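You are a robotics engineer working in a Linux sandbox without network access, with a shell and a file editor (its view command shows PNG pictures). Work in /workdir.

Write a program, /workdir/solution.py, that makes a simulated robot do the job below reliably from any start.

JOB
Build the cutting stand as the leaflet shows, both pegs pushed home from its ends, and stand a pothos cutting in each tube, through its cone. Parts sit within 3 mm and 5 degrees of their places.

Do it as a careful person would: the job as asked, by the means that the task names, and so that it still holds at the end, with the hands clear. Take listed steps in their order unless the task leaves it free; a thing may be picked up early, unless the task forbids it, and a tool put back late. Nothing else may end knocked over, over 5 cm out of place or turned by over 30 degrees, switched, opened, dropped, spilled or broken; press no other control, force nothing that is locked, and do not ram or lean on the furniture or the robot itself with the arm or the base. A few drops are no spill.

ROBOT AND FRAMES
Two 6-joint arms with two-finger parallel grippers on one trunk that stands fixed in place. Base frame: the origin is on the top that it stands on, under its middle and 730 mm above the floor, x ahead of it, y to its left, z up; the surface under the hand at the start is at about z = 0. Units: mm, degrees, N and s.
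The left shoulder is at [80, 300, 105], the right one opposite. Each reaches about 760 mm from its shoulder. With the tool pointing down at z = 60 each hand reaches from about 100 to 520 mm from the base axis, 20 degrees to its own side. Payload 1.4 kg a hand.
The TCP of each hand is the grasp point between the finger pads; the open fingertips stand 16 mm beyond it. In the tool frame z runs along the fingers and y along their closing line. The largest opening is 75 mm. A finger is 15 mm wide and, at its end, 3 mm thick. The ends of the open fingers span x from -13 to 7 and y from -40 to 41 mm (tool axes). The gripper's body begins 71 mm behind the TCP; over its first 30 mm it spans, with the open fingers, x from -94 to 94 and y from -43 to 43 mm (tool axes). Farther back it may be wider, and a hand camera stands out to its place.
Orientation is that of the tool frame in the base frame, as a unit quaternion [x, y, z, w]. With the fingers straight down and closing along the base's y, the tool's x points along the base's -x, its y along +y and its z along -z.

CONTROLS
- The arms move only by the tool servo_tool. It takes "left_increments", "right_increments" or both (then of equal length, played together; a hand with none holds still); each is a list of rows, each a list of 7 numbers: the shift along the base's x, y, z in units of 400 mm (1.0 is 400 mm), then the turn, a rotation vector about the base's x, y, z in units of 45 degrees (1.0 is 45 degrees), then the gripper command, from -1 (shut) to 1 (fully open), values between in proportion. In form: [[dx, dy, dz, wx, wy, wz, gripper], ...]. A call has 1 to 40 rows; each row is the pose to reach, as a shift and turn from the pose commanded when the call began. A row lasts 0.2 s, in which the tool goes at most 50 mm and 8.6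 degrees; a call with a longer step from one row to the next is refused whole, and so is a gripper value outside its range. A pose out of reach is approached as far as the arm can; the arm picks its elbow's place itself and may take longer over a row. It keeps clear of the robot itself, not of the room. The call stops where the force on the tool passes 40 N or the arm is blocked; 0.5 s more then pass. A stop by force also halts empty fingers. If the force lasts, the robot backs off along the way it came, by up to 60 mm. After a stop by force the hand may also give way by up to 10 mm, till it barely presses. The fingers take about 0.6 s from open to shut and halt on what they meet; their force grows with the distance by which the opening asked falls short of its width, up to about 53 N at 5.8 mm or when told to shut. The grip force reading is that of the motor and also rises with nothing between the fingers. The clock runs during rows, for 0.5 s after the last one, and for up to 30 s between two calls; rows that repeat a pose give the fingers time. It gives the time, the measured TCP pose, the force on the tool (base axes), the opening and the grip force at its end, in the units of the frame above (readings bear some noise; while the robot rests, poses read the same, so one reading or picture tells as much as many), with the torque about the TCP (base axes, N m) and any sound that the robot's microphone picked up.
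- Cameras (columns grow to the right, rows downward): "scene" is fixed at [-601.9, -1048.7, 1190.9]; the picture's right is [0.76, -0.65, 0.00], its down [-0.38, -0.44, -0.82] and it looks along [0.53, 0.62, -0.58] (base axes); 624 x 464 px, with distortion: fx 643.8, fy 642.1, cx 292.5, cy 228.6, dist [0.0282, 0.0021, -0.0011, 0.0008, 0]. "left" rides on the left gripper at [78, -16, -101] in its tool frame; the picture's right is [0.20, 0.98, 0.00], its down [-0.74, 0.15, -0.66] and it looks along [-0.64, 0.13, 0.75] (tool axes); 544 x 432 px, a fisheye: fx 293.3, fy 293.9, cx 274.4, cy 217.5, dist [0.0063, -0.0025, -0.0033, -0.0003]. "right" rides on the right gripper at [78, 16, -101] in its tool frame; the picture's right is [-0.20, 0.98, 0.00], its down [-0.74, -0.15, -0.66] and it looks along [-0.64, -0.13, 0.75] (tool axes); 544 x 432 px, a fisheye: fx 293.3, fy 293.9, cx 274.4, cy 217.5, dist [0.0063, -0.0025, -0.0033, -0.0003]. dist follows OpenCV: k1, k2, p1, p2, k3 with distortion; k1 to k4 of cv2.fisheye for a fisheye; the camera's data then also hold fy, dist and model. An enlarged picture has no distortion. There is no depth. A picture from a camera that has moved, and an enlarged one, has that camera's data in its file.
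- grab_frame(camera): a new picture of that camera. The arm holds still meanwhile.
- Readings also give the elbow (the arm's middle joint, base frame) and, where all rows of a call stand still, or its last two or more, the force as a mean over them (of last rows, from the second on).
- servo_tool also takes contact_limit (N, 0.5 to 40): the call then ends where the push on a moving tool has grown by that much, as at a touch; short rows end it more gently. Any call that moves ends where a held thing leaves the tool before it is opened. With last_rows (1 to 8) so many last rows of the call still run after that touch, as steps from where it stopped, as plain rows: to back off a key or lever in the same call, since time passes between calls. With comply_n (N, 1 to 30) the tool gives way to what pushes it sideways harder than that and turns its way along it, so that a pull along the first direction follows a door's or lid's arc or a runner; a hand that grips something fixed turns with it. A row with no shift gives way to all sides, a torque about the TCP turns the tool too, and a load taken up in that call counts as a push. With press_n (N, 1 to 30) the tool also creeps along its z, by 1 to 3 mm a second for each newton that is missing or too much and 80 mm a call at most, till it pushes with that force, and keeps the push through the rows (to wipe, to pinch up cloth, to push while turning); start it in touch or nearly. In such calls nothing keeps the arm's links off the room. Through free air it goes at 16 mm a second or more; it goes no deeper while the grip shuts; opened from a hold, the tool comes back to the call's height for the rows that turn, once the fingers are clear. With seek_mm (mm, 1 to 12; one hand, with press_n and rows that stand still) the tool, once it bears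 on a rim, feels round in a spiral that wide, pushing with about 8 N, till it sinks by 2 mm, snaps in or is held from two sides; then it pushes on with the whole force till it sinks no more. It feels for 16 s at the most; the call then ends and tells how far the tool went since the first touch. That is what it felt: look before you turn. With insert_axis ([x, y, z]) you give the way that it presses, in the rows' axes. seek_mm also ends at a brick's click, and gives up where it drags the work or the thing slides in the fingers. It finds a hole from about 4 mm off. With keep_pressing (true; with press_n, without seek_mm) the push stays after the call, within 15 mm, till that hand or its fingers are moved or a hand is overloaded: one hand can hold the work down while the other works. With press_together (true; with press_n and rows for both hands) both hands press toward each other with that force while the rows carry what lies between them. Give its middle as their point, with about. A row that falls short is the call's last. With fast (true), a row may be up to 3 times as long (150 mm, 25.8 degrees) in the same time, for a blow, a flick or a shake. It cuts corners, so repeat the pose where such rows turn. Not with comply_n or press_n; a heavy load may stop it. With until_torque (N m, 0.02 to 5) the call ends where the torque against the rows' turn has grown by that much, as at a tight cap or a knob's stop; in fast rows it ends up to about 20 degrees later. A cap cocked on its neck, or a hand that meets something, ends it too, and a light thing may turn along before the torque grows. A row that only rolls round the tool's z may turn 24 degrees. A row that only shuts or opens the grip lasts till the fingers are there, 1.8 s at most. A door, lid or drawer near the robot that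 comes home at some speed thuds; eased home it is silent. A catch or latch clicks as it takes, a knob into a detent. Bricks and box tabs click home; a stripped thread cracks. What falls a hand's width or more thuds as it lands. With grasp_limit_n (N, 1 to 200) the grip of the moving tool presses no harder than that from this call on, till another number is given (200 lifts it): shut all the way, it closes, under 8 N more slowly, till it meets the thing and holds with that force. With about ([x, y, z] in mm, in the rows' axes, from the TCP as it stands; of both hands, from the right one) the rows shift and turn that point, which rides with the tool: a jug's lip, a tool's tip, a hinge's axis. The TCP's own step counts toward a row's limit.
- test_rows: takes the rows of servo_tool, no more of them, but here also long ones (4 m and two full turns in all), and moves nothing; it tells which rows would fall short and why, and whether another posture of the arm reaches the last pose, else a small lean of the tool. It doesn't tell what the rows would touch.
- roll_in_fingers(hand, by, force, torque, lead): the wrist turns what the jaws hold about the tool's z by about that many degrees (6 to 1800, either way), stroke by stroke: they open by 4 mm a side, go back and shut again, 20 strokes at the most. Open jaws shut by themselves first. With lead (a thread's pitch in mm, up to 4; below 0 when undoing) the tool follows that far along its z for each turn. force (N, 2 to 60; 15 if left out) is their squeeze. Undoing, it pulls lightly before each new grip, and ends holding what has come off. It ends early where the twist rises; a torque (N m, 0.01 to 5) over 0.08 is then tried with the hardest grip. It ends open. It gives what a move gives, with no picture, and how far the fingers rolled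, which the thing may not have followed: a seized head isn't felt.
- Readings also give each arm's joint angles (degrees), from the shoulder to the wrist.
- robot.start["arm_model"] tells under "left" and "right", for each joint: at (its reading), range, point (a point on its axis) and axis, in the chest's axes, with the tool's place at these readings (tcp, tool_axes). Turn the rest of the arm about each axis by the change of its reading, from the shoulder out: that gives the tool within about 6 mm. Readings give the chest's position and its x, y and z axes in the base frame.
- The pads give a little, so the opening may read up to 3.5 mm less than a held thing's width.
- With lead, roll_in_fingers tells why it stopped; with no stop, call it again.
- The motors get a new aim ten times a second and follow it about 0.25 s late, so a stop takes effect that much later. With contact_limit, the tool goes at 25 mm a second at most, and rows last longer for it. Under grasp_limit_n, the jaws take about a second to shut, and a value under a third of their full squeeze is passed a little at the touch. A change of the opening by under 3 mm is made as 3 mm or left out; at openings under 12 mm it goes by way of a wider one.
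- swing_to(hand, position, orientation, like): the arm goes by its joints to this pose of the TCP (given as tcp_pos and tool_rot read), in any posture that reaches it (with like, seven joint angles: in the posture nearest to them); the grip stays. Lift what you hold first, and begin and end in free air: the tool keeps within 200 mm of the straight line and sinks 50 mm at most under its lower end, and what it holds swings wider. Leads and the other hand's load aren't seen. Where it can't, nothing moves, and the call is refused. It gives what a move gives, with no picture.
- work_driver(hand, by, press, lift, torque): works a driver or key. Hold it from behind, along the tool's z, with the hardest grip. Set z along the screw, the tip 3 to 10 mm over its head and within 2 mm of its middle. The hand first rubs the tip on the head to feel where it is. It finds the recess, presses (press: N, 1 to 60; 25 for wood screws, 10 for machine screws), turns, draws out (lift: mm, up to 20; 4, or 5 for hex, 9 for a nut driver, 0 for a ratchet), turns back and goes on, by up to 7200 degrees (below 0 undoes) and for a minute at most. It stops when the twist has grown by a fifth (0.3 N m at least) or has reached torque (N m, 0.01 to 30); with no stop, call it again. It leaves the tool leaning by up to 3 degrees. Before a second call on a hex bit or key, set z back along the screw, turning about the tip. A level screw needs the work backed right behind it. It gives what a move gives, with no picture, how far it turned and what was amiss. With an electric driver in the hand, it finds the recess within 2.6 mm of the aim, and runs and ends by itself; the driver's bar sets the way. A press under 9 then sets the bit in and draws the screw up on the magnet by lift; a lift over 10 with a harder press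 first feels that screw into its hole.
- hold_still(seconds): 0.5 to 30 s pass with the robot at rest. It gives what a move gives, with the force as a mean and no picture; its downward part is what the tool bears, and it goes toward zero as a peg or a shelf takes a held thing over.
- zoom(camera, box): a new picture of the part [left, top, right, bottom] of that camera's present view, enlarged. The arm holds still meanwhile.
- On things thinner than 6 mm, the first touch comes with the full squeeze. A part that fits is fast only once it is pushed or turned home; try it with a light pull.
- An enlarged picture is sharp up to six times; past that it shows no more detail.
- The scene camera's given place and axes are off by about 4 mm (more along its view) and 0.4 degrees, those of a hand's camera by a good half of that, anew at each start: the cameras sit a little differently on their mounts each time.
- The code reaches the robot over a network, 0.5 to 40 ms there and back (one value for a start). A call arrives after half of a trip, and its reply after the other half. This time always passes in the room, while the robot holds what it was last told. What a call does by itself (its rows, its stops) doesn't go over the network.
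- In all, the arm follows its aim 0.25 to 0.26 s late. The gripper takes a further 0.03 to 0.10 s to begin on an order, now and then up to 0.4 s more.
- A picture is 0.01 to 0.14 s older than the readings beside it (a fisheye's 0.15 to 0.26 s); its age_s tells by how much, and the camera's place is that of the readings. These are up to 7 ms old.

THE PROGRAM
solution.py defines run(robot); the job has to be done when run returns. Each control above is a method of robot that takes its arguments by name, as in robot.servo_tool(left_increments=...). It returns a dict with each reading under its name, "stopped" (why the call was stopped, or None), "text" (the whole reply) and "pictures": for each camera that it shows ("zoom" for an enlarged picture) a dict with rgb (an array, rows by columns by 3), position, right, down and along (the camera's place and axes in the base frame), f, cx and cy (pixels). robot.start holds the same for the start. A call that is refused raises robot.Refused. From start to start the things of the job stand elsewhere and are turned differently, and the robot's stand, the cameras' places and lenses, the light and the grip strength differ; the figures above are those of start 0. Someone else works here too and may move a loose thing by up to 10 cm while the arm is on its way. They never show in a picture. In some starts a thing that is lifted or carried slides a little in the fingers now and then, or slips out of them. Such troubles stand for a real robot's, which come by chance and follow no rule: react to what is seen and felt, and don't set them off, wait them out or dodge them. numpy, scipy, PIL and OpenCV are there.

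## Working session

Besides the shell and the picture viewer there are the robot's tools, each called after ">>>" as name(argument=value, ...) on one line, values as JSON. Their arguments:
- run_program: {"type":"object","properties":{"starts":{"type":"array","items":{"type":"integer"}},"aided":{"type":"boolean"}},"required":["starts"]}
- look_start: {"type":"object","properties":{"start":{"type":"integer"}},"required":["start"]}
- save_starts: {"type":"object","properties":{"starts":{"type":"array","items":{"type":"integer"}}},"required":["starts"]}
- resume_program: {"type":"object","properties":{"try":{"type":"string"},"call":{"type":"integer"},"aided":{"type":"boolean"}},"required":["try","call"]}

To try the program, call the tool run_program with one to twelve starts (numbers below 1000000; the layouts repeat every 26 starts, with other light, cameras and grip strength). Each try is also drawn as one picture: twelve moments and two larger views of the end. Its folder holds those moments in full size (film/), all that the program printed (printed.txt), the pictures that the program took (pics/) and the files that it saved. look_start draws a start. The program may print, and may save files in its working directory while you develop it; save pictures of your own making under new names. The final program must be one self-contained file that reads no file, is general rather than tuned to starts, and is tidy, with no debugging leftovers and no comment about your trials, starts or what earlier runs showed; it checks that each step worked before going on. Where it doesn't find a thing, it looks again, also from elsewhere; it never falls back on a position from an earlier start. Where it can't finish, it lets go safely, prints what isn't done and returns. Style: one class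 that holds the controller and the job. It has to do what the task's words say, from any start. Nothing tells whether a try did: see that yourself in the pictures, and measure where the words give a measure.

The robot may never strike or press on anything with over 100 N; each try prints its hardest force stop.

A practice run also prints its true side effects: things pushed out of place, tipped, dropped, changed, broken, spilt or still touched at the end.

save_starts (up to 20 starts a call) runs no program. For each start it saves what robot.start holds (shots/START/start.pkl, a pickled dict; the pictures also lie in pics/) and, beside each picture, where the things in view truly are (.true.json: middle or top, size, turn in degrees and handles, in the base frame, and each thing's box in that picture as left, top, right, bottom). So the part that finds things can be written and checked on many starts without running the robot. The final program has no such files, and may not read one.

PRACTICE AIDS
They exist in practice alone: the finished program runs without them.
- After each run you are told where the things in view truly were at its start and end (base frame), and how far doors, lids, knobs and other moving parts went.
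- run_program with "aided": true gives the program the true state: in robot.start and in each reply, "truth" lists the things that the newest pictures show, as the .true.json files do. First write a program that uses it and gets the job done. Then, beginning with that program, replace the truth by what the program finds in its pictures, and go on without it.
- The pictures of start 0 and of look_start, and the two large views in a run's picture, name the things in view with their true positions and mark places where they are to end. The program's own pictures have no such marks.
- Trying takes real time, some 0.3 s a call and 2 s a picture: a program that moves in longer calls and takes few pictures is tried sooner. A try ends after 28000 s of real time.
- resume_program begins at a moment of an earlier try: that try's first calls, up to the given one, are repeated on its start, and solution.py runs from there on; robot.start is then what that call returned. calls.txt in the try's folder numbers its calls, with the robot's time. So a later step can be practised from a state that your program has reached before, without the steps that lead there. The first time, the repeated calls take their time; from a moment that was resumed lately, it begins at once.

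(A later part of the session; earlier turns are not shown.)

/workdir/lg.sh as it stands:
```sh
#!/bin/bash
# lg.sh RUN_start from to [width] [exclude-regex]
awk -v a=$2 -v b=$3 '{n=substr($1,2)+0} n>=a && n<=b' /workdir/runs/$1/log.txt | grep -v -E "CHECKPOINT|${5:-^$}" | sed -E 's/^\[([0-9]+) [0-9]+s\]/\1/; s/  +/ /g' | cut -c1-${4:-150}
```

>>> run_program(starts=[182,183,185,186,187,189,190,191,193,194])

```text
start 182: the program ran to its end; ended at 3612 s after 1513 calls; force stops 0; side effects: none; picture: runs/035_start182/film.png
truly, at the start (base frame, mm): walnut base board middle [387.0, 103.0, 12.0], turned -91.0 degrees; walnut rail middle [271.0, 47.0, 8.0], turned -86.0 degrees; walnut upright middle [466.0, -173.0, 64.0], turned -93.0 degrees; locking peg middle [325.0, 622.0, 9.0], turned -31.0 degrees; walnut upright middle [463.0, -233.0, 64.0], turned -93.0 degrees; locking peg middle [163.0, -138.0, 9.0], turned -9.0 degrees; brass name plate middle [458.0, -308.0, 28.0], turned -93.0 degrees; glass tube middle [525.0, 515.0, 53.0], turned -152.0 degrees; ceramic cone middle [418.0, -428.0, 15.0], turned 131.0 degrees; pothos cutting middle [373.0, 608.0, 15.0], turned 110.0 degrees; glass tube middle [378.0, 390.0, 53.0], turned 134.0 degrees; ceramic cone middle [146.0, 23.0, 15.0], turned 122.0 degrees; pothos cutting middle [525.0, 642.0, 15.0], turned -130.0 degrees; ceramic cone middle [294.0, -330.0, 15.0], turned -31.0 degrees; pothos cutting middle [176.0, 461.0, 15.0], turned 21.0 degrees; glass tube middle [256.0, 314.0, 53.0], turned -16.0 degrees
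truly, at the end (base frame, mm): walnut base board middle [386.0, 103.0, 12.0], turned -91.0 degrees; walnut rail middle [386.0, 103.0, 94.0], turned -91.0 degrees; walnut upright middle [389.0, 275.0, 66.0], turned -91.0 degrees; locking peg middle [388.0, 280.0, 110.0], turned 89.0 degrees; walnut upright middle [384.0, -69.0, 66.0], turned -91.0 degrees; locking peg middle [384.0, -74.0, 110.0], turned -90.0 degrees; brass name plate middle [351.0, 103.0, 30.0], turned -91.0 degrees; glass tube middle [386.0, 210.0, 76.0], turned 154.0 degrees; ceramic cone middle [418.0, -428.0, 15.0], turned 131.0 degrees; pothos cutting middle [373.0, 608.0, 15.0], turned 110.0 degrees; glass tube middle [386.0, 139.0, 71.0], turned 90.0 degrees; ceramic cone middle [146.0, 23.0, 15.0], turned 122.0 degrees; pothos cutting middle [525.0, 642.0, 15.0], turned -130.0 degrees; glass tube middle [385.0, -6.0, 71.0], turned -169.0 degrees; ceramic cone middle [294.0, -330.0, 15.0], turned -31.0 degrees; pothos cutting middle [176.0, 461.0, 15.0], turned 21.0 degrees
peg: the left arm finds no free way
peg: the left arm finds no free way
tube: the tube slipped out of the left hand
tube: the tube cannot be found
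tube: the tube cannot be found
abort: ['the left arm finds no free way', 'the left arm finds no free way', 'the tube slipped out of the left hand', 'the tube cannot be found', 'the tube cannot be found', 'the tube cannot be found']

start 183: the program ran to its end; ended at 1932 s after 816 calls; force stops 0; side effects: pc cutting3 is still touched; picture: runs/035_start183/film.png
truly, at the start (base frame, mm): walnut base board middle [443.0, 133.0, 12.0], turned -88.0 degrees; walnut rail middle [307.0, 146.0, 8.0], turned -96.0 degrees; walnut upright middle [627.0, -122.0, 64.0], turned -101.0 degrees; locking peg middle [223.0, 290.0, 9.0], turned -94.0 degrees; walnut upright middle [616.0, -181.0, 64.0], turned -101.0 degrees; locking peg middle [318.0, -121.0, 9.0], turned 163.0 degrees; brass name plate middle [602.0, -255.0, 28.0], turned -101.0 degrees; glass tube middle [522.0, 672.0, 53.0], turned 54.0 degrees; ceramic cone middle [351.0, -270.0, 15.0], turned -12.0 degrees; pothos cutting middle [351.0, 471.0, 15.0], turned -46.0 degrees; glass tube middle [176.0, 306.0, 53.0], turned 12.0 degrees; ceramic cone middle [468.0, -126.0, 15.0], turned -50.0 degrees; pothos cutting middle [692.0, 506.0, 15.0], turned 123.0 degrees; glass tube middle [318.0, 662.0, 53.0], turned 180.0 degrees; ceramic cone middle [408.0, -349.0, 15.0], turned 67.0 degrees; pothos cutting middle [445.0, 484.0, 15.0], turned -75.0 degrees
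truly, at the end (base frame, mm): walnut base board middle [441.0, 132.0, 12.0], turned -88.0 degrees; walnut rail middle [441.0, 132.0, 94.0], turned 92.0 degrees; walnut upright middle [436.0, 304.0, 66.0], turned -88.0 degrees; locking peg middle [436.0, 309.0, 110.0], turned 92.0 degrees; walnut upright middle [447.0, -40.0, 66.0], turned -88.0 degrees; locking peg middle [447.0, -45.0, 110.0], turned -88.0 degrees; brass name plate middle [406.0, 131.0, 30.0], turned -88.0 degrees; glass tube middle [438.0, 240.0, 71.0], turned -3.0 degrees; ceramic cone middle [442.0, 97.0, 126.0], turned 35.0 degrees; pothos cutting middle [351.0, 471.0, 15.0], turned -46.0 degrees; glass tube middle [445.0, 24.0, 71.0], turned -61.0 degrees; ceramic cone middle [441.0, 168.0, 126.0], turned -63.0 degrees; pothos cutting middle [701.0, 509.0, 20.0], turned 169.0 degrees; glass tube middle [441.0, 169.0, 71.0], turned 107.0 degrees; ceramic cone middle [444.0, 24.0, 126.0], turned 114.0 degrees; pothos cutting middle [445.0, 484.0, 15.0], turned -75.0 degrees
cone: the cone slipped out of the left hand
cutting: the fingers missed the cutting
cutting: the left arm finds no free way
cutting: the left arm finds no free way
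abort: ['the cone slipped out of the left hand', 'the fingers missed the cutting', 'the left arm finds no free way', 'the left arm finds no free way', 'the left arm finds no free way']

start 185: the program ran to its end; ended at 2532 s after 1014 calls; force stops 0; side effects: none; picture: runs/035_start185/film.png
truly, at the start (base frame, mm): walnut base board middle [425.0, -265.0, 12.0], turned -89.0 degrees; walnut rail middle [209.0, -411.0, 8.0], turned -100.0 degrees; walnut upright middle [489.0, -562.0, 64.0], turned -88.0 degrees; locking peg middle [259.0, 26.0, 9.0], turned -10.0 degrees; walnut upright middle [491.0, -622.0, 64.0], turned -88.0 degrees; locking peg middle [416.0, -638.0, 9.0], turned 59.0 degrees; brass name plate middle [494.0, -697.0, 28.0], turned -88.0 degrees; glass tube middle [124.0, -47.0, 53.0], turned 30.0 degrees; ceramic cone middle [352.0, -555.0, 15.0], turned -50.0 degrees; pothos cutting middle [192.0, 123.0, 20.0], turned 88.0 degrees; glass tube middle [420.0, 243.0, 53.0], turned 63.0 degrees; ceramic cone middle [676.0, -554.0, 15.0], turned 21.0 degrees; pothos cutting middle [417.0, 91.0, 15.0], turned 131.0 degrees; ceramic cone middle [329.0, -758.0, 15.0], turned -130.0 degrees; pothos cutting middle [284.0, -65.0, 20.0], turned 162.0 degrees; glass tube middle [652.0, 265.0, 53.0], turned -101.0 degrees
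truly, at the end (base frame, mm): walnut base board middle [424.0, -265.0, 12.0], turned -89.0 degrees; walnut rail middle [424.0, -266.0, 94.0], turned -89.0 degrees; walnut upright middle [422.0, -93.0, 66.0], turned -89.0 degrees; locking peg middle [422.0, -87.0, 110.0], turned 90.0 degrees; walnut upright middle [426.0, -437.0, 66.0], turned -89.0 degrees; locking peg middle [426.0, -442.0, 110.0], turned -90.0 degrees; brass name plate middle [389.0, -266.0, 30.0], turned -89.0 degrees; glass tube middle [425.0, -302.0, 71.0], turned -42.0 degrees; ceramic cone middle [352.0, -555.0, 15.0], turned -50.0 degrees; pothos cutting middle [192.0, 123.0, 20.0], turned 88.0 degrees; glass tube middle [487.0, -104.0, 15.0], turned 0.0 degrees; ceramic cone middle [676.0, -554.0, 15.0], turned 21.0 degrees; pothos cutting middle [417.0, 91.0, 15.0], turned 131.0 degrees; glass tube middle [425.0, -374.0, 71.0], turned 26.0 degrees; ceramic cone middle [329.0, -758.0, 15.0], turned -130.0 degrees; pothos cutting middle [284.0, -65.0, 20.0], turned 162.0 degrees
tube: the tube slipped out of the right hand
tube: the tube cannot be found
tube: no tube can be brought to its seat
tube: no tube can be brought to its seat
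abort: ['the tube slipped out of the right hand', 'the tube cannot be found', 'no tube can be brought to its seat', 'no tube can be brought to its seat', 'no tube can be brought to its seat']

start 186: the program ran to its end; ended at 3243 s after 1472 calls; force stops 0; side effects: none; picture: runs/035_start186/film.png
truly, at the start (base frame, mm): walnut base board middle [413.0, -100.0, 12.0], turned -90.0 degrees; walnut rail middle [276.0, -134.0, 8.0], turned -90.0 degrees; walnut upright middle [546.0, -413.0, 64.0], turned -96.0 degrees; locking peg middle [184.0, 200.0, 9.0], turned -121.0 degrees; walnut upright middle [540.0, -472.0, 64.0], turned -96.0 degrees; locking peg middle [288.0, -529.0, 9.0], turned 47.0 degrees; brass name plate middle [532.0, -547.0, 28.0], turned -96.0 degrees; glass tube middle [541.0, 416.0, 53.0], turned -80.0 degrees; ceramic cone middle [357.0, -377.0, 15.0], turned 45.0 degrees; pothos cutting middle [354.0, 290.0, 15.0], turned -5.0 degrees; glass tube middle [360.0, 377.0, 53.0], turned -76.0 degrees; ceramic cone middle [439.0, -555.0, 15.0], turned 67.0 degrees; pothos cutting middle [403.0, 133.0, 2.0], turned 57.0 degrees; glass tube middle [191.0, 116.0, 53.0], turned 179.0 degrees; ceramic cone middle [199.0, -384.0, 15.0], turned 179.0 degrees; pothos cutting middle [211.0, 275.0, 15.0], turned 142.0 degrees
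truly, at the end (base frame, mm): walnut base board middle [413.0, -100.0, 12.0], turned -91.0 degrees; walnut rail middle [410.0, -93.0, 117.0], turned -91.0 degrees; walnut upright middle [413.0, 76.0, 67.0], turned -91.0 degrees; locking peg middle [411.0, 84.0, 111.0], turned 90.0 degrees; walnut upright middle [409.0, -267.0, 110.0], turned -91.0 degrees; brass name plate middle [378.0, -100.0, 30.0], turned 89.0 degrees; glass tube middle [541.0, 416.0, 53.0], turned -80.0 degrees; pothos cutting middle [354.0, 290.0, 15.0], turned -5.0 degrees; glass tube middle [360.0, 377.0, 53.0], turned -76.0 degrees; ceramic cone middle [237.0, -271.0, 15.0], turned 166.0 degrees; pothos cutting middle [184.0, -78.0, 2.0], turned 18.0 degrees; glass tube middle [414.0, -210.0, 71.0], turned 117.0 degrees; ceramic cone middle [199.0, -384.0, 15.0], turned 179.0 degrees; pothos cutting middle [211.0, 275.0, 15.0], turned 141.0 degrees; glass tube middle [229.0, 56.0, 53.0], turned 157.0 degrees; ceramic cone middle [233.0, -464.0, 15.0], turned -95.0 degrees
rail: the rail slipped out of the right hand
plate: the plate slipped out of the right hand
tube: the stand is not where it was
tube: the board cannot be found
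tube: the board cannot be found
abort: ['the rail slipped out of the right hand', 'the plate slipped out of the right hand', 'the stand is not where it was', 'the board cannot be found', 'the board cannot be found', 'the board cannot be found']

start 187: the program ran to its end; ended at 1987 s after 869 calls; force stops 0; side effects: none; picture: runs/035_start187/film.png
truly, at the start (base frame, mm): walnut base board middle [394.0, -36.0, 12.0], turned -94.0 degrees; walnut rail middle [270.0, -42.0, 8.0], turned -87.0 degrees; walnut upright middle [478.0, -323.0, 64.0], turned -71.0 degrees; locking peg middle [225.0, 236.0, 9.0], turned 130.0 degrees; walnut upright middle [498.0, -380.0, 64.0], turned -71.0 degrees; locking peg middle [330.0, -302.0, 9.0], turned 175.0 degrees; brass name plate middle [522.0, -451.0, 28.0], turned -71.0 degrees; glass tube middle [693.0, 324.0, 53.0], turned -177.0 degrees; ceramic cone middle [217.0, -438.0, 15.0], turned -119.0 degrees; pothos cutting middle [576.0, 475.0, 15.0], turned 155.0 degrees; glass tube middle [151.0, 242.0, 53.0], turned -134.0 degrees; ceramic cone middle [246.0, -343.0, 15.0], turned 24.0 degrees; pothos cutting middle [430.0, 446.0, 15.0], turned -168.0 degrees; glass tube middle [585.0, 277.0, 53.0], turned -103.0 degrees; ceramic cone middle [380.0, -501.0, 15.0], turned 178.0 degrees; pothos cutting middle [394.0, 181.0, 14.0], turned 10.0 degrees
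truly, at the end (base frame, mm): walnut base board middle [394.0, -36.0, 12.0], turned -94.0 degrees; walnut rail middle [393.0, -36.0, 94.0], turned -94.0 degrees; walnut upright middle [406.0, 136.0, 66.0], turned -94.0 degrees; locking peg middle [406.0, 140.0, 110.0], turned 86.0 degrees; walnut upright middle [381.0, -208.0, 66.0], turned -94.0 degrees; locking peg middle [380.0, -214.0, 110.0], turned -95.0 degrees; brass name plate middle [359.0, -33.0, 30.0], turned -94.0 degrees; glass tube middle [737.0, 321.0, 15.0], turned -88.0 degrees; ceramic cone middle [217.0, -438.0, 15.0], turned -119.0 degrees; pothos cutting middle [576.0, 475.0, 15.0], turned 154.0 degrees; glass tube middle [391.0, -72.0, 71.0], turned 177.0 degrees; ceramic cone middle [246.0, -343.0, 15.0], turned 24.0 degrees; pothos cutting middle [430.0, 446.0, 15.0], turned -168.0 degrees; glass tube middle [396.0, 0.0, 71.0], turned -137.0 degrees; ceramic cone middle [380.0, -501.0, 15.0], turned 178.0 degrees; pothos cutting middle [172.0, -93.0, 2.0], turned -11.0 degrees
tube: the tube slipped out of the left hand
tube: no tube can be brought to its seat
tube: no tube can be brought to its seat
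abort: ['the tube slipped out of the left hand', 'no tube can be brought to its seat', 'no tube can be brought to its seat', 'no tube can be brought to its seat']

start 189: the program ran to its end; ended at 2736 s after 1152 calls; force stops 0; side effects: none; picture: runs/035_start189/film.png
truly, at the start (base frame, mm): walnut base board middle [413.0, 50.0, 12.0], turned -90.0 degrees; walnut rail middle [293.0, 110.0, 8.0], turned -91.0 degrees; walnut upright middle [526.0, -246.0, 64.0], turned -87.0 degrees; locking peg middle [168.0, 183.0, 9.0], turned -5.0 degrees; walnut upright middle [529.0, -306.0, 64.0], turned -87.0 degrees; locking peg middle [242.0, -165.0, 9.0], turned 87.0 degrees; brass name plate middle [532.0, -381.0, 28.0], turned -87.0 degrees; glass tube middle [325.0, 469.0, 53.0], turned 165.0 degrees; ceramic cone middle [311.0, -198.0, 15.0], turned -165.0 degrees; pothos cutting middle [297.0, 398.0, 2.0], turned 89.0 degrees; glass tube middle [585.0, 301.0, 53.0], turned -21.0 degrees; ceramic cone middle [180.0, -245.0, 15.0], turned -66.0 degrees; pothos cutting middle [411.0, 350.0, 14.0], turned -15.0 degrees; glass tube middle [208.0, 531.0, 53.0], turned 17.0 degrees; ceramic cone middle [708.0, -297.0, 15.0], turned -175.0 degrees; pothos cutting middle [529.0, 590.0, 15.0], turned 69.0 degrees
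truly, at the end (base frame, mm): walnut base board middle [412.0, 51.0, 12.0], turned -90.0 degrees; walnut rail middle [411.0, 51.0, 94.0], turned -90.0 degrees; walnut upright middle [412.0, 223.0, 66.0], turned -90.0 degrees; locking peg middle [412.0, 227.0, 110.0], turned 90.0 degrees; brass name plate middle [376.0, 51.0, 30.0], turned -90.0 degrees; glass tube middle [412.0, 87.0, 71.0], turned 105.0 degrees; ceramic cone middle [412.0, 86.0, 126.0], turned -135.0 degrees; pothos cutting middle [432.0, -8.0, 133.0], turned -139.0 degrees; glass tube middle [411.0, 15.0, 71.0], turned -66.0 degrees; ceramic cone middle [412.0, 14.0, 126.0], turned -36.0 degrees; pothos cutting middle [386.0, -43.0, 136.0], turned 60.0 degrees; glass tube middle [411.0, 159.0, 71.0], turned -58.0 degrees; pothos cutting middle [440.0, 94.0, 136.0], turned -76.0 degrees; ceramic cone middle [412.0, 159.0, 126.0], turned 135.0 degrees; pothos cutting middle [442.0, 161.0, 133.0], turned -86.0 degrees
upright: a cutting is not where it was
cone: the cone slipped out of the left hand
cutting: the cutting slipped out of the left hand
The stand is built and the cuttings stand in it.

start 190: the program ran to its end; ended at 3417 s after 1388 calls; force stops 0; side effects: none; picture: runs/035_start190/film.png
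truly, at the start (base frame, mm): walnut base board middle [363.0, 0.0, 12.0], turned -90.0 degrees; walnut rail middle [161.0, 19.0, 8.0], turned -104.0 degrees; walnut upright middle [459.0, -259.0, 64.0], turned -93.0 degrees; locking peg middle [275.0, 10.0, 9.0], turned -118.0 degrees; walnut upright middle [456.0, -319.0, 64.0], turned -93.0 degrees; locking peg middle [235.0, -274.0, 9.0], turned 57.0 degrees; brass name plate middle [453.0, -394.0, 28.0], turned -93.0 degrees; glass tube middle [317.0, 465.0, 53.0], turned 9.0 degrees; ceramic cone middle [567.0, -370.0, 15.0], turned 83.0 degrees; pothos cutting middle [207.0, 555.0, 15.0], turned -56.0 degrees; glass tube middle [278.0, 112.0, 53.0], turned 36.0 degrees; ceramic cone middle [366.0, -408.0, 15.0], turned -26.0 degrees; pothos cutting middle [231.0, 352.0, 2.0], turned 46.0 degrees; glass tube middle [381.0, 382.0, 53.0], turned 147.0 degrees; ceramic cone middle [205.0, -372.0, 15.0], turned 177.0 degrees; pothos cutting middle [343.0, 242.0, 14.0], turned 20.0 degrees
truly, at the end (base frame, mm): walnut base board middle [362.0, -1.0, 12.0], turned -90.0 degrees; walnut rail middle [361.0, -1.0, 94.0], turned -90.0 degrees; walnut upright middle [361.0, 171.0, 66.0], turned -90.0 degrees; locking peg middle [361.0, 177.0, 110.0], turned 93.0 degrees; brass name plate middle [326.0, -1.0, 30.0], turned -90.0 degrees; glass tube middle [362.0, 108.0, 71.0], turned -48.0 degrees; ceramic cone middle [567.0, -370.0, 15.0], turned 83.0 degrees; pothos cutting middle [207.0, 555.0, 15.0], turned -56.0 degrees; glass tube middle [361.0, -109.0, 71.0], turned 9.0 degrees; ceramic cone middle [366.0, -408.0, 15.0], turned -26.0 degrees; pothos cutting middle [231.0, 352.0, 2.0], turned 46.0 degrees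; glass tube middle [362.0, 36.0, 71.0], turned 89.0 degrees; ceramic cone middle [205.0, -372.0, 15.0], turned 177.0 degrees; pothos cutting middle [317.0, 551.0, 2.0], turned 48.0 degrees; glass tube middle [463.0, -99.0, 25.0], turned -73.0 degrees; ceramic cone middle [366.0, -261.0, 15.0], turned -172.0 degrees
peg: the peg is not where it was
tube: the tube slipped out of the left hand
tube: the tube cannot be found
tube: the tube cannot be found
tube: no tube can be brought to its seat
tube: no tube can be brought to its seat
abort: ['the peg is not where it was', 'the tube slipped out of the left hand', 'the tube cannot be found', 'the tube cannot be found', 'no tube can be brought to its seat', 'no tube can be brought to its seat', 'no tube can be brought to its seat']

start 191: the program ran to its end; ended at 3387 s after 1396 calls; force stops 0; side effects: none; picture: runs/035_start191/film.png
truly, at the start (base frame, mm): walnut base board middle [408.0, -60.0, 12.0], turned -97.0 degrees; walnut rail middle [288.0, -50.0, 8.0], turned -90.0 degrees; walnut upright middle [515.0, -362.0, 64.0], turned -87.0 degrees; locking peg middle [499.0, 471.0, 9.0], turned 76.0 degrees; walnut upright middle [518.0, -422.0, 64.0], turned -87.0 degrees; locking peg middle [452.0, -335.0, 9.0], turned -79.0 degrees; brass name plate middle [521.0, -497.0, 28.0], turned -87.0 degrees; glass tube middle [412.0, 221.0, 53.0], turned -107.0 degrees; ceramic cone middle [181.0, -79.0, 15.0], turned -18.0 degrees; pothos cutting middle [637.0, 229.0, 4.0], turned 169.0 degrees; glass tube middle [346.0, 220.0, 53.0], turned -169.0 degrees; ceramic cone middle [414.0, -537.0, 15.0], turned -18.0 degrees; pothos cutting middle [625.0, 362.0, 15.0], turned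 99.0 degrees; glass tube middle [428.0, 341.0, 53.0], turned 176.0 degrees; ceramic cone middle [155.0, -224.0, 15.0], turned 55.0 degrees; pothos cutting middle [324.0, 290.0, 15.0], turned 139.0 degrees
truly, at the end (base frame, mm): walnut base board middle [406.0, -60.0, 12.0], turned -97.0 degrees; walnut rail middle [406.0, -59.0, 94.0], turned -97.0 degrees; walnut upright middle [428.0, 111.0, 66.0], turned -97.0 degrees; locking peg middle [428.0, 115.0, 110.0], turned 83.0 degrees; walnut upright middle [384.0, -230.0, 66.0], turned -97.0 degrees; locking peg middle [383.0, -235.0, 110.0], turned -97.0 degrees; brass name plate middle [372.0, -55.0, 30.0], turned -98.0 degrees; glass tube middle [402.0, -95.0, 71.0], turned -145.0 degrees; ceramic cone middle [419.0, 47.0, 126.0], turned 20.0 degrees; pothos cutting middle [408.0, 6.0, 133.0], turned 3.0 degrees; glass tube middle [392.0, -167.0, 71.0], turned 154.0 degrees; ceramic cone middle [401.0, -95.0, 126.0], turned 53.0 degrees; pothos cutting middle [379.0, -76.0, 133.0], turned 50.0 degrees; glass tube middle [410.0, -25.0, 71.0], turned 138.0 degrees; ceramic cone middle [409.0, -24.0, 126.0], turned 57.0 degrees; pothos cutting middle [447.0, 57.0, 133.0], turned -71.0 degrees
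cone: the cone is not where it was
cone: the cone slipped out of the left hand
cutting: the cutting slipped out of the left hand
cutting: the fingers missed the cutting
The stand is built and the cuttings stand in it.

start 193: the simulator could not run this start; take another

start 194: the program ran to its end; ended at 2736 s after 1143 calls; force stops 0; side effects: none; picture: runs/035_start194/film.png
truly, at the start (base frame, mm): walnut base board middle [408.0, -184.0, 12.0], turned -90.0 degrees; walnut rail middle [199.0, -202.0, 8.0], turned 91.0 degrees; walnut upright middle [504.0, -452.0, 64.0], turned -81.0 degrees; locking peg middle [325.0, 51.0, 9.0], turned -147.0 degrees; walnut upright middle [514.0, -511.0, 64.0], turned -81.0 degrees; locking peg middle [259.0, -486.0, 9.0], turned 113.0 degrees; brass name plate middle [526.0, -585.0, 28.0], turned -81.0 degrees; glass tube middle [405.0, 378.0, 53.0], turned -4.0 degrees; ceramic cone middle [282.0, -316.0, 15.0], turned 110.0 degrees; pothos cutting middle [325.0, 297.0, 15.0], turned 156.0 degrees; glass tube middle [118.0, -31.0, 53.0], turned 99.0 degrees; ceramic cone middle [393.0, -475.0, 15.0], turned 145.0 degrees; pothos cutting middle [575.0, 390.0, 15.0], turned -123.0 degrees; glass tube middle [344.0, 209.0, 53.0], turned 52.0 degrees; ceramic cone middle [305.0, -403.0, 15.0], turned 92.0 degrees; pothos cutting middle [607.0, 168.0, 15.0], turned 73.0 degrees
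truly, at the end (base frame, mm): walnut base board middle [408.0, -184.0, 12.0], turned -90.0 degrees; walnut rail middle [407.0, -184.0, 94.0], turned -90.0 degrees; walnut upright middle [408.0, -12.0, 66.0], turned -90.0 degrees; locking peg middle [408.0, -8.0, 110.0], turned 90.0 degrees; walnut upright middle [407.0, -356.0, 66.0], turned -90.0 degrees; locking peg middle [407.0, -361.0, 110.0], turned -90.0 degrees; brass name plate middle [373.0, -185.0, 30.0], turned -90.0 degrees; glass tube middle [408.0, -76.0, 71.0], turned -67.0 degrees; ceramic cone middle [407.0, -77.0, 126.0], turned 167.0 degrees; pothos cutting middle [426.0, -124.0, 133.0], turned -39.0 degrees; glass tube middle [407.0, -292.0, 71.0], turned 15.0 degrees; ceramic cone middle [408.0, -219.0, 126.0], turned -173.0 degrees; pothos cutting middle [383.0, -58.0, 133.0], turned 53.0 degrees; glass tube middle [408.0, -148.0, 71.0], turned 15.0 degrees; ceramic cone middle [407.0, -148.0, 126.0], turned 120.0 degrees; pothos cutting middle [619.0, 159.0, 20.0], turned 122.0 degrees
cone: the cone is not where it was
cone: the cone slipped out of the right hand
cutting: the fingers missed the cutting
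cutting: the left arm cannot reach that far
cutting: the fingers missed the cutting
abort: ['the cone is not where it was', 'the cone slipped out of the right hand', 'the fingers missed the cutting', 'the left arm cannot reach that far', 'the fingers missed the cutting', 'the fingers missed the cutting']
```

```bash
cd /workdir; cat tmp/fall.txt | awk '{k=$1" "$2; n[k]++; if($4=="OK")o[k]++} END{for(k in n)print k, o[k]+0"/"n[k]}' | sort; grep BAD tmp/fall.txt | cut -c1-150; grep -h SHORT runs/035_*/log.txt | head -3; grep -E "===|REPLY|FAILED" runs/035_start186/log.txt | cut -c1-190
```

```text
cone 1 7/8
cone 2 8/8
cone 3 8/8
peg 1 8/8
peg 2 8/8
peg 3 7/8
peg 4 7/8
plate 1 8/8
tube 1 7/8
upright 1 8/8
upright 2 6/8
tube 1 23 BAD (299,309,-177) | l0 c3 L60>(558,437)* | l1 c6 L90>(325,337) | l0 c5 L90>(176,-2)* | l0 c3 L20>(278,452)* | l0 c5 L90>(203,266)* | l0 c3 
cone 1 14 BAD (521,206,-165) | l0 c5 L105>(114,148)* | STUCK 4s
upright 2 5 BAD (226,-226,-42) | l0 c4 L75>(228,195)* | STUCK 3s
upright 2 14 BAD (241,-432,-107) | l0 c5 L105>(398,373)* | STUCK 2s
peg 3 5 BAD (415,-342,141) | l0 c4 L75>(99,-129)* | r1 c7 L99>(323,-368) | r0 c4 L0>(191,-196)* | r0 c2 L30>(453,-538)* | r0 c6 L70>(314,-463) | r0 c5
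peg 4 25 BAD (510,-63,180) | STUCK 1s
[190 479s] === missing [] cpu 68.362201368
[203 511s] === take cutting23 (483.4,62.1,2.7 yaw 58.6 tilt 79.8) left[0] cost 2.9 RELAY (202.8,-191.0,5.0 yaw 21.0 tilt 79.0) tcp [ -4.  -3. 145.] lean 60 a [-22.  14. 111.  38.   8.  20.]
[216 534s] REPLY servo_tool tcp [399.8, 159.6, 40.6] [168.8, -595.2, 393.0] {'grasp_limit_n': 200} stopped in row 4 (left hand): the held thing left the tool; the commanded pose is now the m
[242 580s] set_down === cutting23 LOST host None (202.8,-191.0,5.0 yaw 21.0 tilt 79.0)
[256 598s] find_lost === cutting23 loose host None (200.8,-193.2,2.7 yaw 17.8 tilt 79.5)
[257 599s] === take upright8 (518.4,-475.0,7.0 yaw -96.4 tilt 0.0) right[0] cost 2.8 seat 172 tcp [ 0.  0. 66.] lean 50 a [-24.  20. 106.   6. -13. -12.]
[289 684s] mount === upright8 SEATED host board (391.6,-276.0,9.0 yaw -90.7 tilt 0.2)
[290 685s] === take upright7 (525.2,-415.4,7.0 yaw -96.4 tilt 0.0) right[0] cost 3.0 seat -172 tcp [ 0.  0. 66.] lean 50 a [-16.  17. 110.   4.  -7.  -6.]
[321 771s] mount === upright7 SEATED host board (397.2,69.3,9.7 yaw -90.9 tilt 0.2)
[322 772s] === take rail5 (258.3,-137.6,-0.1 yaw -90.3 tilt 0.0) right[0] cost 5.1 seat 0 tcp [ 4. -0. 19.] lean 18 a [ 36.  -2. 131.  41. -15. -52.]
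[334 793s] REPLY servo_tool tcp [158.1, 591.6, 399.4] [274.0, -122.3, 53.9] {} stopped in row 6 (right hand): the held thing left the tool; the commanded pose is now the measured one ['stopp
[335 795s] === TROUBLE the rail slipped out of the right hand ['take', 'take', 'glide', 'follow', 'command', 'lose']
[346 811s] find_lost === rail5 loose host None (260.4,-135.7,0.0 yaw -90.8 tilt 0.1)
[347 813s] === take rail5 (260.4,-135.7,0.0 yaw -90.8 tilt 0.1) right[0] cost 5.9 seat 0 tcp [ 5. -0. 19.] lean 24 a [ 33.  -5. 134.  37. -21. -54.]
[390 932s] mount === rail5 SEATED host board (394.0,-103.4,86.1 yaw -90.8 tilt 0.1)
[391 934s] === take peg15 (267.8,-532.1,0.5 yaw -132.8 tilt 0.0) right[0] cost 4.7 seat 174 tcp [-14.   0.  18.] lean 0 a [-53.  15. 113.  53.   1.  80.]
[421 1023s] mount === peg15 LOST host board (391.3,-290.6,100.8 yaw 89.4 tilt 0.2)
[432 1042s] find_lost === peg15 loose host board (391.9,-290.6,101.6 yaw 88.7 tilt 0.7)
[448 1077s] squeeze_home === peg15 SEATED host board (392.2,-278.2,101.1 yaw 89.4 tilt 0.0)
[449 1079s] === take peg14 (170.1,199.3,-0.2 yaw 58.7 tilt 0.0) left[0] cost 6.6 seat -174 tcp [-16.   0.  18.] lean 14 a [ -47.  -21.  145.   60.  -13. -106.]
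[480 1164s] mount === peg14 loose host board (395.9,79.7,100.4 yaw -91.3 tilt 0.5)
[498 1207s] squeeze_home === peg14 SEATED host board (395.8,71.1,101.4 yaw -90.5 tilt 0.2)
[499 1208s] === take plate9 (510.0,-549.5,12.0 yaw -96.4 tilt 0.0) right[0] cost 5.8 seat 0 tcp [-0. -8. 31.] lean 50 a [-34.  27. 102.   5. -21. -19.]
[514 1240s] REPLY servo_tool tcp [160.8, 589.8, 393.9] [533.8, -522.6, 191.1] {} stopped in row 5 (right hand): the held thing left the tool; the commanded pose is now the measured one ['sto
[515 1242s] === TROUBLE the plate slipped out of the right hand ['g', 'mount', 'sight_seat', 'go_to', 'go', 'g', 'go', 'follow', 'command', 'lose']
[536 1277s] find_lost === rack6 loose host None (517.0,-491.2,-0.5 yaw -96.1 tilt 0.1)
[567 1338s] find_lost === plate9 loose host None (475.3,-525.1,2.2 yaw 94.7 tilt 89.5)
[568 1345s] === take cone11 (418.8,-559.3,0.4 yaw 0.0 tilt 0.0) right[0] cost 2.7 RELAY (218.1,-272.4,0.0 yaw 118.8 tilt 0.0) tcp [ 0.  0. 26.] lean 0 a [-41.  41.  73.  67.   0.  94.]
[589 1394s] set_down === cone11 loose host None (217.9,-273.3,0.2 yaw 103.8 tilt 0.1)
[590 1398s] === take plate9 (475.3,-525.1,2.2 yaw 94.7 tilt 89.5) right[1] cost 8.3 RELAY (347.9,-572.4,2.2 yaw -1.8 tilt 90.0) tcp [ -0. -16.  30.] lean 65 a [-33.  33.  89.  40. -14. -35.]
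[615 1449s] set_down === plate9 loose host None (349.1,-573.4,2.7 yaw -1.5 tilt 89.1)
[616 1455s] === take cone13 (387.8,-478.8,0.1 yaw -0.0 tilt 0.0) right[0] cost 2.3 RELAY (213.7,-465.5,0.0 yaw -178.6 tilt 0.0) tcp [ 0.  0. 26.] lean 10 a [-28.  27.  95.  50.   1.   1.]
[639 1500s] set_down === cone13 loose host None (213.9,-465.9,0.3 yaw -13.6 tilt 0.1)
[640 1503s] === take plate9 (349.1,-573.4,2.7 yaw -1.5 tilt 89.1) right[1] cost 11.0 seat 0 tcp [ -0. -15.  32.] lean 55 a [ -21.   18.  124.   26.   32. -113.]
[672 1592s] mount === plate9 SEATED host board (359.1,-103.4,14.3 yaw -90.8 tilt 0.1)
[673 1595s] === take tube16 (176.7,114.5,-0.1 yaw -0.0 tilt 0.1) right[0] cost 3.4 seat 108 tcp [ -1.  -2. 102.] lean 30 a [74. 17. 93. 40. -1. -1.]
[703 1663s] mount === tube16 SEATED host board (392.5,-211.1,17.8 yaw -90.5 tilt 0.0)
[704 1664s] === take tube17 (645.1,134.2,-0.8 yaw -0.0 tilt 0.1) left[0] cost 6.3 seat 36 tcp [ -2.   4. 100.] lean 60 a [-6. 51. 54. 31. 44. 34.]
[878 2325s] === TROUBLE the stand is not where it was ['g', 'mount', 'sight_seat']
[893 2363s] set_down === tube17 LOST host None (209.3,74.3,0.0 yaw -7.8 tilt 0.0)
[1087 2648s] === TROUBLE the board cannot be found ['g', 'find_lost']
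[1278 2933s] === TROUBLE the board cannot be found ['g', 'find_lost']
[1472 3202s] === TROUBLE the board cannot be found ['g', 'find_lost']
```

```bash
cd /workdir; ./lg.sh 035_start186 704 800 170 'set_fingers|offset' | head -100
```

```text
704 === take tube17 (645.1,134.2,-0.8 yaw -0.0 tilt 0.1) left[0] cost 6.3 seat 36 tcp [ -2. 4. 100.] lean 60 a [-6. 51. 54. 31. 44. 34.]
708 settle False [ 1.4 3.5 -0.4] rot [-0. 0.3 0.3]
709 locate tube 1 pic 134 share 0.74 n 291 moved [ 0.7 1.7 -0.4 -0.1 0. 0. ] (645.8,135.9,-1.2 yaw -0.0 tilt 0.2)
713 settle False [ 0.7 -1.2 1.5] rot [-0. -0.1 0. ]
717 settle False [0.6 0.5 1.9] rot [-0. -0.1 -0.1]
720 held pic 135 share 0.53 n 210 slid [-0.9 -0. 3.9 0. -5.5 -0.1]
721 held pic 136 share 0.48 n 193 slid [-2.7 -0. 1. 0. -6.7 -0. ]
721 held pic 137 share 0.44 n 166 slid [-11. -0.2 -7.2 0.1 -6.7 -0.2]
721 held pic 138 share 0.34 n 94 slid [ 8.4 -0.1 7.5 0. -8.2 -0. ]
721 held pic 139 share 0.31 n 85 slid [ 2.3 -0. -1.2 0. -10.5 -0. ]
723 settle True [ 0.2 -0.4 0.6] rot [ 0.3 -0.3 -0.1]
724 held pic 140 share 0.52 n 207 slid [ 0.1 -0. 0.1 -0.1 -0.1 0.1]
725 held pic 141 share 0.49 n 190 slid [ 0.2 0. 0. 0. -0.1 -0. ]
725 held pic 142 share 0.42 n 127 slid [ 0.7 -0. 0.2 0. 0.8 -0.1]
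725 held pic 143 share 0.43 n 122 slid [ 0.1 -0.1 -0.2 0.1 0.8 -0.1]
725 held pic 144 share 0.44 n 118 slid [-13.7 -0. 1.1 0.1 6.1 -0.1]
726 locate stand 1 pic 145 share 0.88 n 495 moved [ 0.3 0. 0. -0.1 -0.1 -0.3] (393.5,-103.4,0.0 yaw -90.8 tilt 0.1)
728 settle True [0.4 0.4 0.8] rot [ 0.1 -0.1 -0. ]
729 left_to_go 81.3 [ 3.7 3.9 81.3 0.8 -0.9 0.1] F [2.4, -2.4, 1.6] w 28.8
730 left_to_go 80.2 [ 0.5 1.3 80.2 0.2 -0.2 0.2] F [-0.7, 2.4, -0.6] w 28.8
731 left_to_go 80.4 [ 3. 1.6 80.4 0.5 -0.2 -0.4] F [1.4, -1.4, 1.6] w 28.8
732 left_to_go 80.5 [-1.4 2.4 80.5 0.6 -0. 0. ] F [-0.3, 0.6, -0.1] w 28.6
733 left_to_go 81.1 [-2.4 2.1 81.1 0.6 -0.2 0.1] F [1.1, -1.0, 1.3] w 28.6
734 left_to_go 80.6 [ 0.7 -2.5 80.6 -0.1 -0.2 -0.2] F [-0.8, 1.2, 0.9] w 28.6
735 left_to_go 81.0 [ 7.1 0.2 81. 0.4 -0.8 -0.3] F [0.0, -0.2, 1.0] w 28.6
736 left_to_go 80.5 [ 1. 6.6 80.5 0.8 -0.2 0.2] F [0.0, 1.2, -0.2] w 28.6
737 left_to_go 80.9 [-4.6 5. 80.9 0.7 0.3 0.2] F [-0.2, -0.1, 0.2] w 28.6
738 left_to_go 81.0 [-4.6 1.4 81. 0.6 0. 0.3] F [0.9, -1.6, 3.1] w 28.6
739 left_to_go 81.2 [ 6.1 -4.7 81.2 -0.2 -0.5 -0.5] F [1.1, 0.1, 2.3] w 28.6
740 left_to_go 81.1 [10.2 1.6 81.1 0.4 -0.9 -0.6] F [0.5, 0.1, 0.0] w 28.6
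741 left_to_go 79.8 [ 1.9 7.7 79.8 0.7 -0.2 0.2] F [-0.4, -0.6, 1.1] w 28.6
742 left_to_go 80.1 [-0.9 6.7 80.1 1. -0.8 0.2] F [-1.0, 0.6, 0.2] w 28.6
745 settle True [ 0. -0. 0.5] rot [ 0.1 -0.1 0.1]
746 held pic 146 share 0.51 n 202 slid [ 0.1 -0. -0.3 0. 0.4 -0. ]
747 held pic 147 share 0.53 n 204 slid [ 0.1 -0. -0.3 0. 0.4 -0. ]
747 held pic 148 share 0.37 n 113 slid [ 0.4 0. -0.2 0.1 0.7 -0.1]
747 held pic 149 share 0.43 n 118 slid [ 5.8 -0.1 6. 0.1 0.3 -0.1]
747 held pic 150 share 0.46 n 126 slid [-7.7 -0. -4.9 0.1 -0.6 -0.1]
748 locate stand 1 pic 151 share 0.90 n 513 moved [-0.6 0.6 -0.1 -0. -0. 0.2] (394.1,-102.8,-0.1 yaw -90.5 tilt 0.0)
752 settle True [-0.3 -0.1 -0.3] rot [ 0.1 -0. -0. ]
753 left_to_go 81.4 [ 3.7 2.2 81.4 0.6 -0.9 -0.1] F [1.9, -3.2, 3.1] w 28.6
754 left_to_go 80.6 [ 1.8 -0.3 80.6 0.2 -0.3 -0.4] F [-1.2, 0.4, 1.1] w 28.6
755 left_to_go 80.2 [ 3.2 3.7 80.2 0.4 -0.5 0. ] F [0.0, 0.0, 2.1] w 28.6
756 left_to_go 80.8 [ 0.9 3.3 80.8 0.6 -0.4 -0.2] F [1.1, -1.5, 2.7] w 28.6
757 left_to_go 81.1 [-3.1 0.4 81.1 0.3 -0.4 0.1] F [1.1, -0.1, 2.0] w 28.6
758 left_to_go 80.8 [ 1.4 -3.8 80.8 -0.2 -0.5 -0.3] F [0.3, -0.1, 1.1] w 28.6
759 left_to_go 80.9 [ 6.6 -0.4 80.9 0.2 -0.6 -0.4] F [0.6, -2.2, 1.4] w 28.6
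760 left_to_go 81.0 [ 0.8 6.6 81. 0.7 -0.2 0.3] F [1.3, -1.3, 2.2] w 28.6
761 left_to_go 80.8 [-1.8 6. 80.8 0.8 -0.4 0.2] F [0.7, -0.8, -0.5] w 28.6
762 left_to_go 81.0 [-4.2 -0.1 81. 0.4 -0.1 0.2] F [1.5, -0.8, 1.6] w 28.6
763 left_to_go 81.5 [ 5.8 -4.7 81.5 -0.1 -0.6 -0.5] F [-0.5, 0.4, 0.0] w 28.6
764 left_to_go 80.6 [ 7.3 1.6 80.6 0.1 -0.6 -0.5] F [0.6, -1.2, 1.4] w 28.6
765 left_to_go 80.7 [ 2.4 9. 80.7 0.7 -0.5 -0. ] F [0.2, -2.4, 2.6] w 28.6
766 left_to_go 81.1 [-5.3 7.3 81.1 0.9 -0.4 0.5] F [1.0, -1.4, 1.4] w 28.6
769 settle False [-0.6 -0.3 1.8] rot [-0. -0.1 -0.1]
770 held pic 152 share 0.48 n 187 slid [-0.2 -0.1 -0.1 0.1 0.2 -0.1]
771 held pic 153 share 0.58 n 219 slid [ 0.1 -0. -0.5 0.1 1.3 -0.1]
771 held pic 154 share 0.40 n 126 slid [-0.2 -0. -0.1 0.1 0.1 -0.1]
771 held pic 155 share 0.45 n 122 slid [ 6.3 -0.1 8.7 0.1 0.1 -0.1]
771 held pic 156 share 0.46 n 126 slid [-7.1 -0.1 -4.8 0.1 0.1 -0.1]
781 locate tube 3 pic 159 share 0.26 n 100 moved [ 0.1 0.7 -0.2 -0.4 -0. -0. ] (391.5,-137.1,115.6 yaw 14.3 tilt 0.8)
781 locate stand 3 pic 162 share 0.69 n 1574 moved [-0. -1.7 0. -0.2 0. 0. ] (392.4,-102.7,0.0 yaw -90.5 tilt 0.2)
784 settle True [-0.1 -0.6 0.7] rot [-0.1 -0.1 -0.1]
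785 left_to_go 81.1 [ 4.6 2.7 81.1 0.7 -1. -0. ] F [1.8, -2.7, 1.9] w 28.6
786 left_to_go 80.7 [ 2. -0.2 80.7 0.1 -0.4 -0.5] F [2.1, -2.0, 3.2] w 28.6
787 left_to_go 80.1 [ 1.3 3.4 80.1 0.5 -0.6 0. ] F [-0.2, 0.3, -0.2] w 28.6
788 left_to_go 80.2 [ 0.4 3. 80.2 0.4 -0.5 0. ] F [-0.9, 0.1, 1.4] w 28.6
789 left_to_go 80.7 [-2.2 2. 80.7 0.6 -0.5 0.1] F [0.4, 0.6, 1.3] w 28.6
790 left_to_go 80.2 [ 1.7 -1.7 80.2 -0.1 -0.5 -0. ] F [-0.8, 3.3, -0.9] w 28.6
791 left_to_go 81.0 [ 7.2 1. 81. 0.2 -0.9 -0.3] F [0.2, 0.0, 1.0] w 28.6
792 left_to_go 80.6 [ 1.7 6.2 80.6 0.5 -0.4 -0.1] F [0.4, -2.0, 2.1] w 28.6
793 left_to_go 80.7 [-3. 5.9 80.7 0.7 -0.3 0.2] F [0.8, -2.5, 3.2] w 28.6
794 left_to_go 80.5 [-3. 1.8 80.5 0.8 -0.2 0.1] F [0.1, 0.5, -0.2] w 28.6
795 left_to_go 80.9 [ 3.4 -3.6 80.9 0. -0.6 -0.3] F [0.9, -0.3, 2.4] w 28.6
796 left_to_go 80.5 [ 8.2 2. 80.5 0.3 -0.7 -0.4] F [-0.3, -0.3, 0.9] w 28.6
797 left_to_go 78.7 [ 1.8 8.7 78.7 0.7 -0.4 0.2] F [0.3, 0.2, -0.8] w 28.6
798 left_to_go 78.8 [-0.5 7.7 78.8 1. -1.1 0.3] F [0.5, -2.2, 0.1] w 28.6
```

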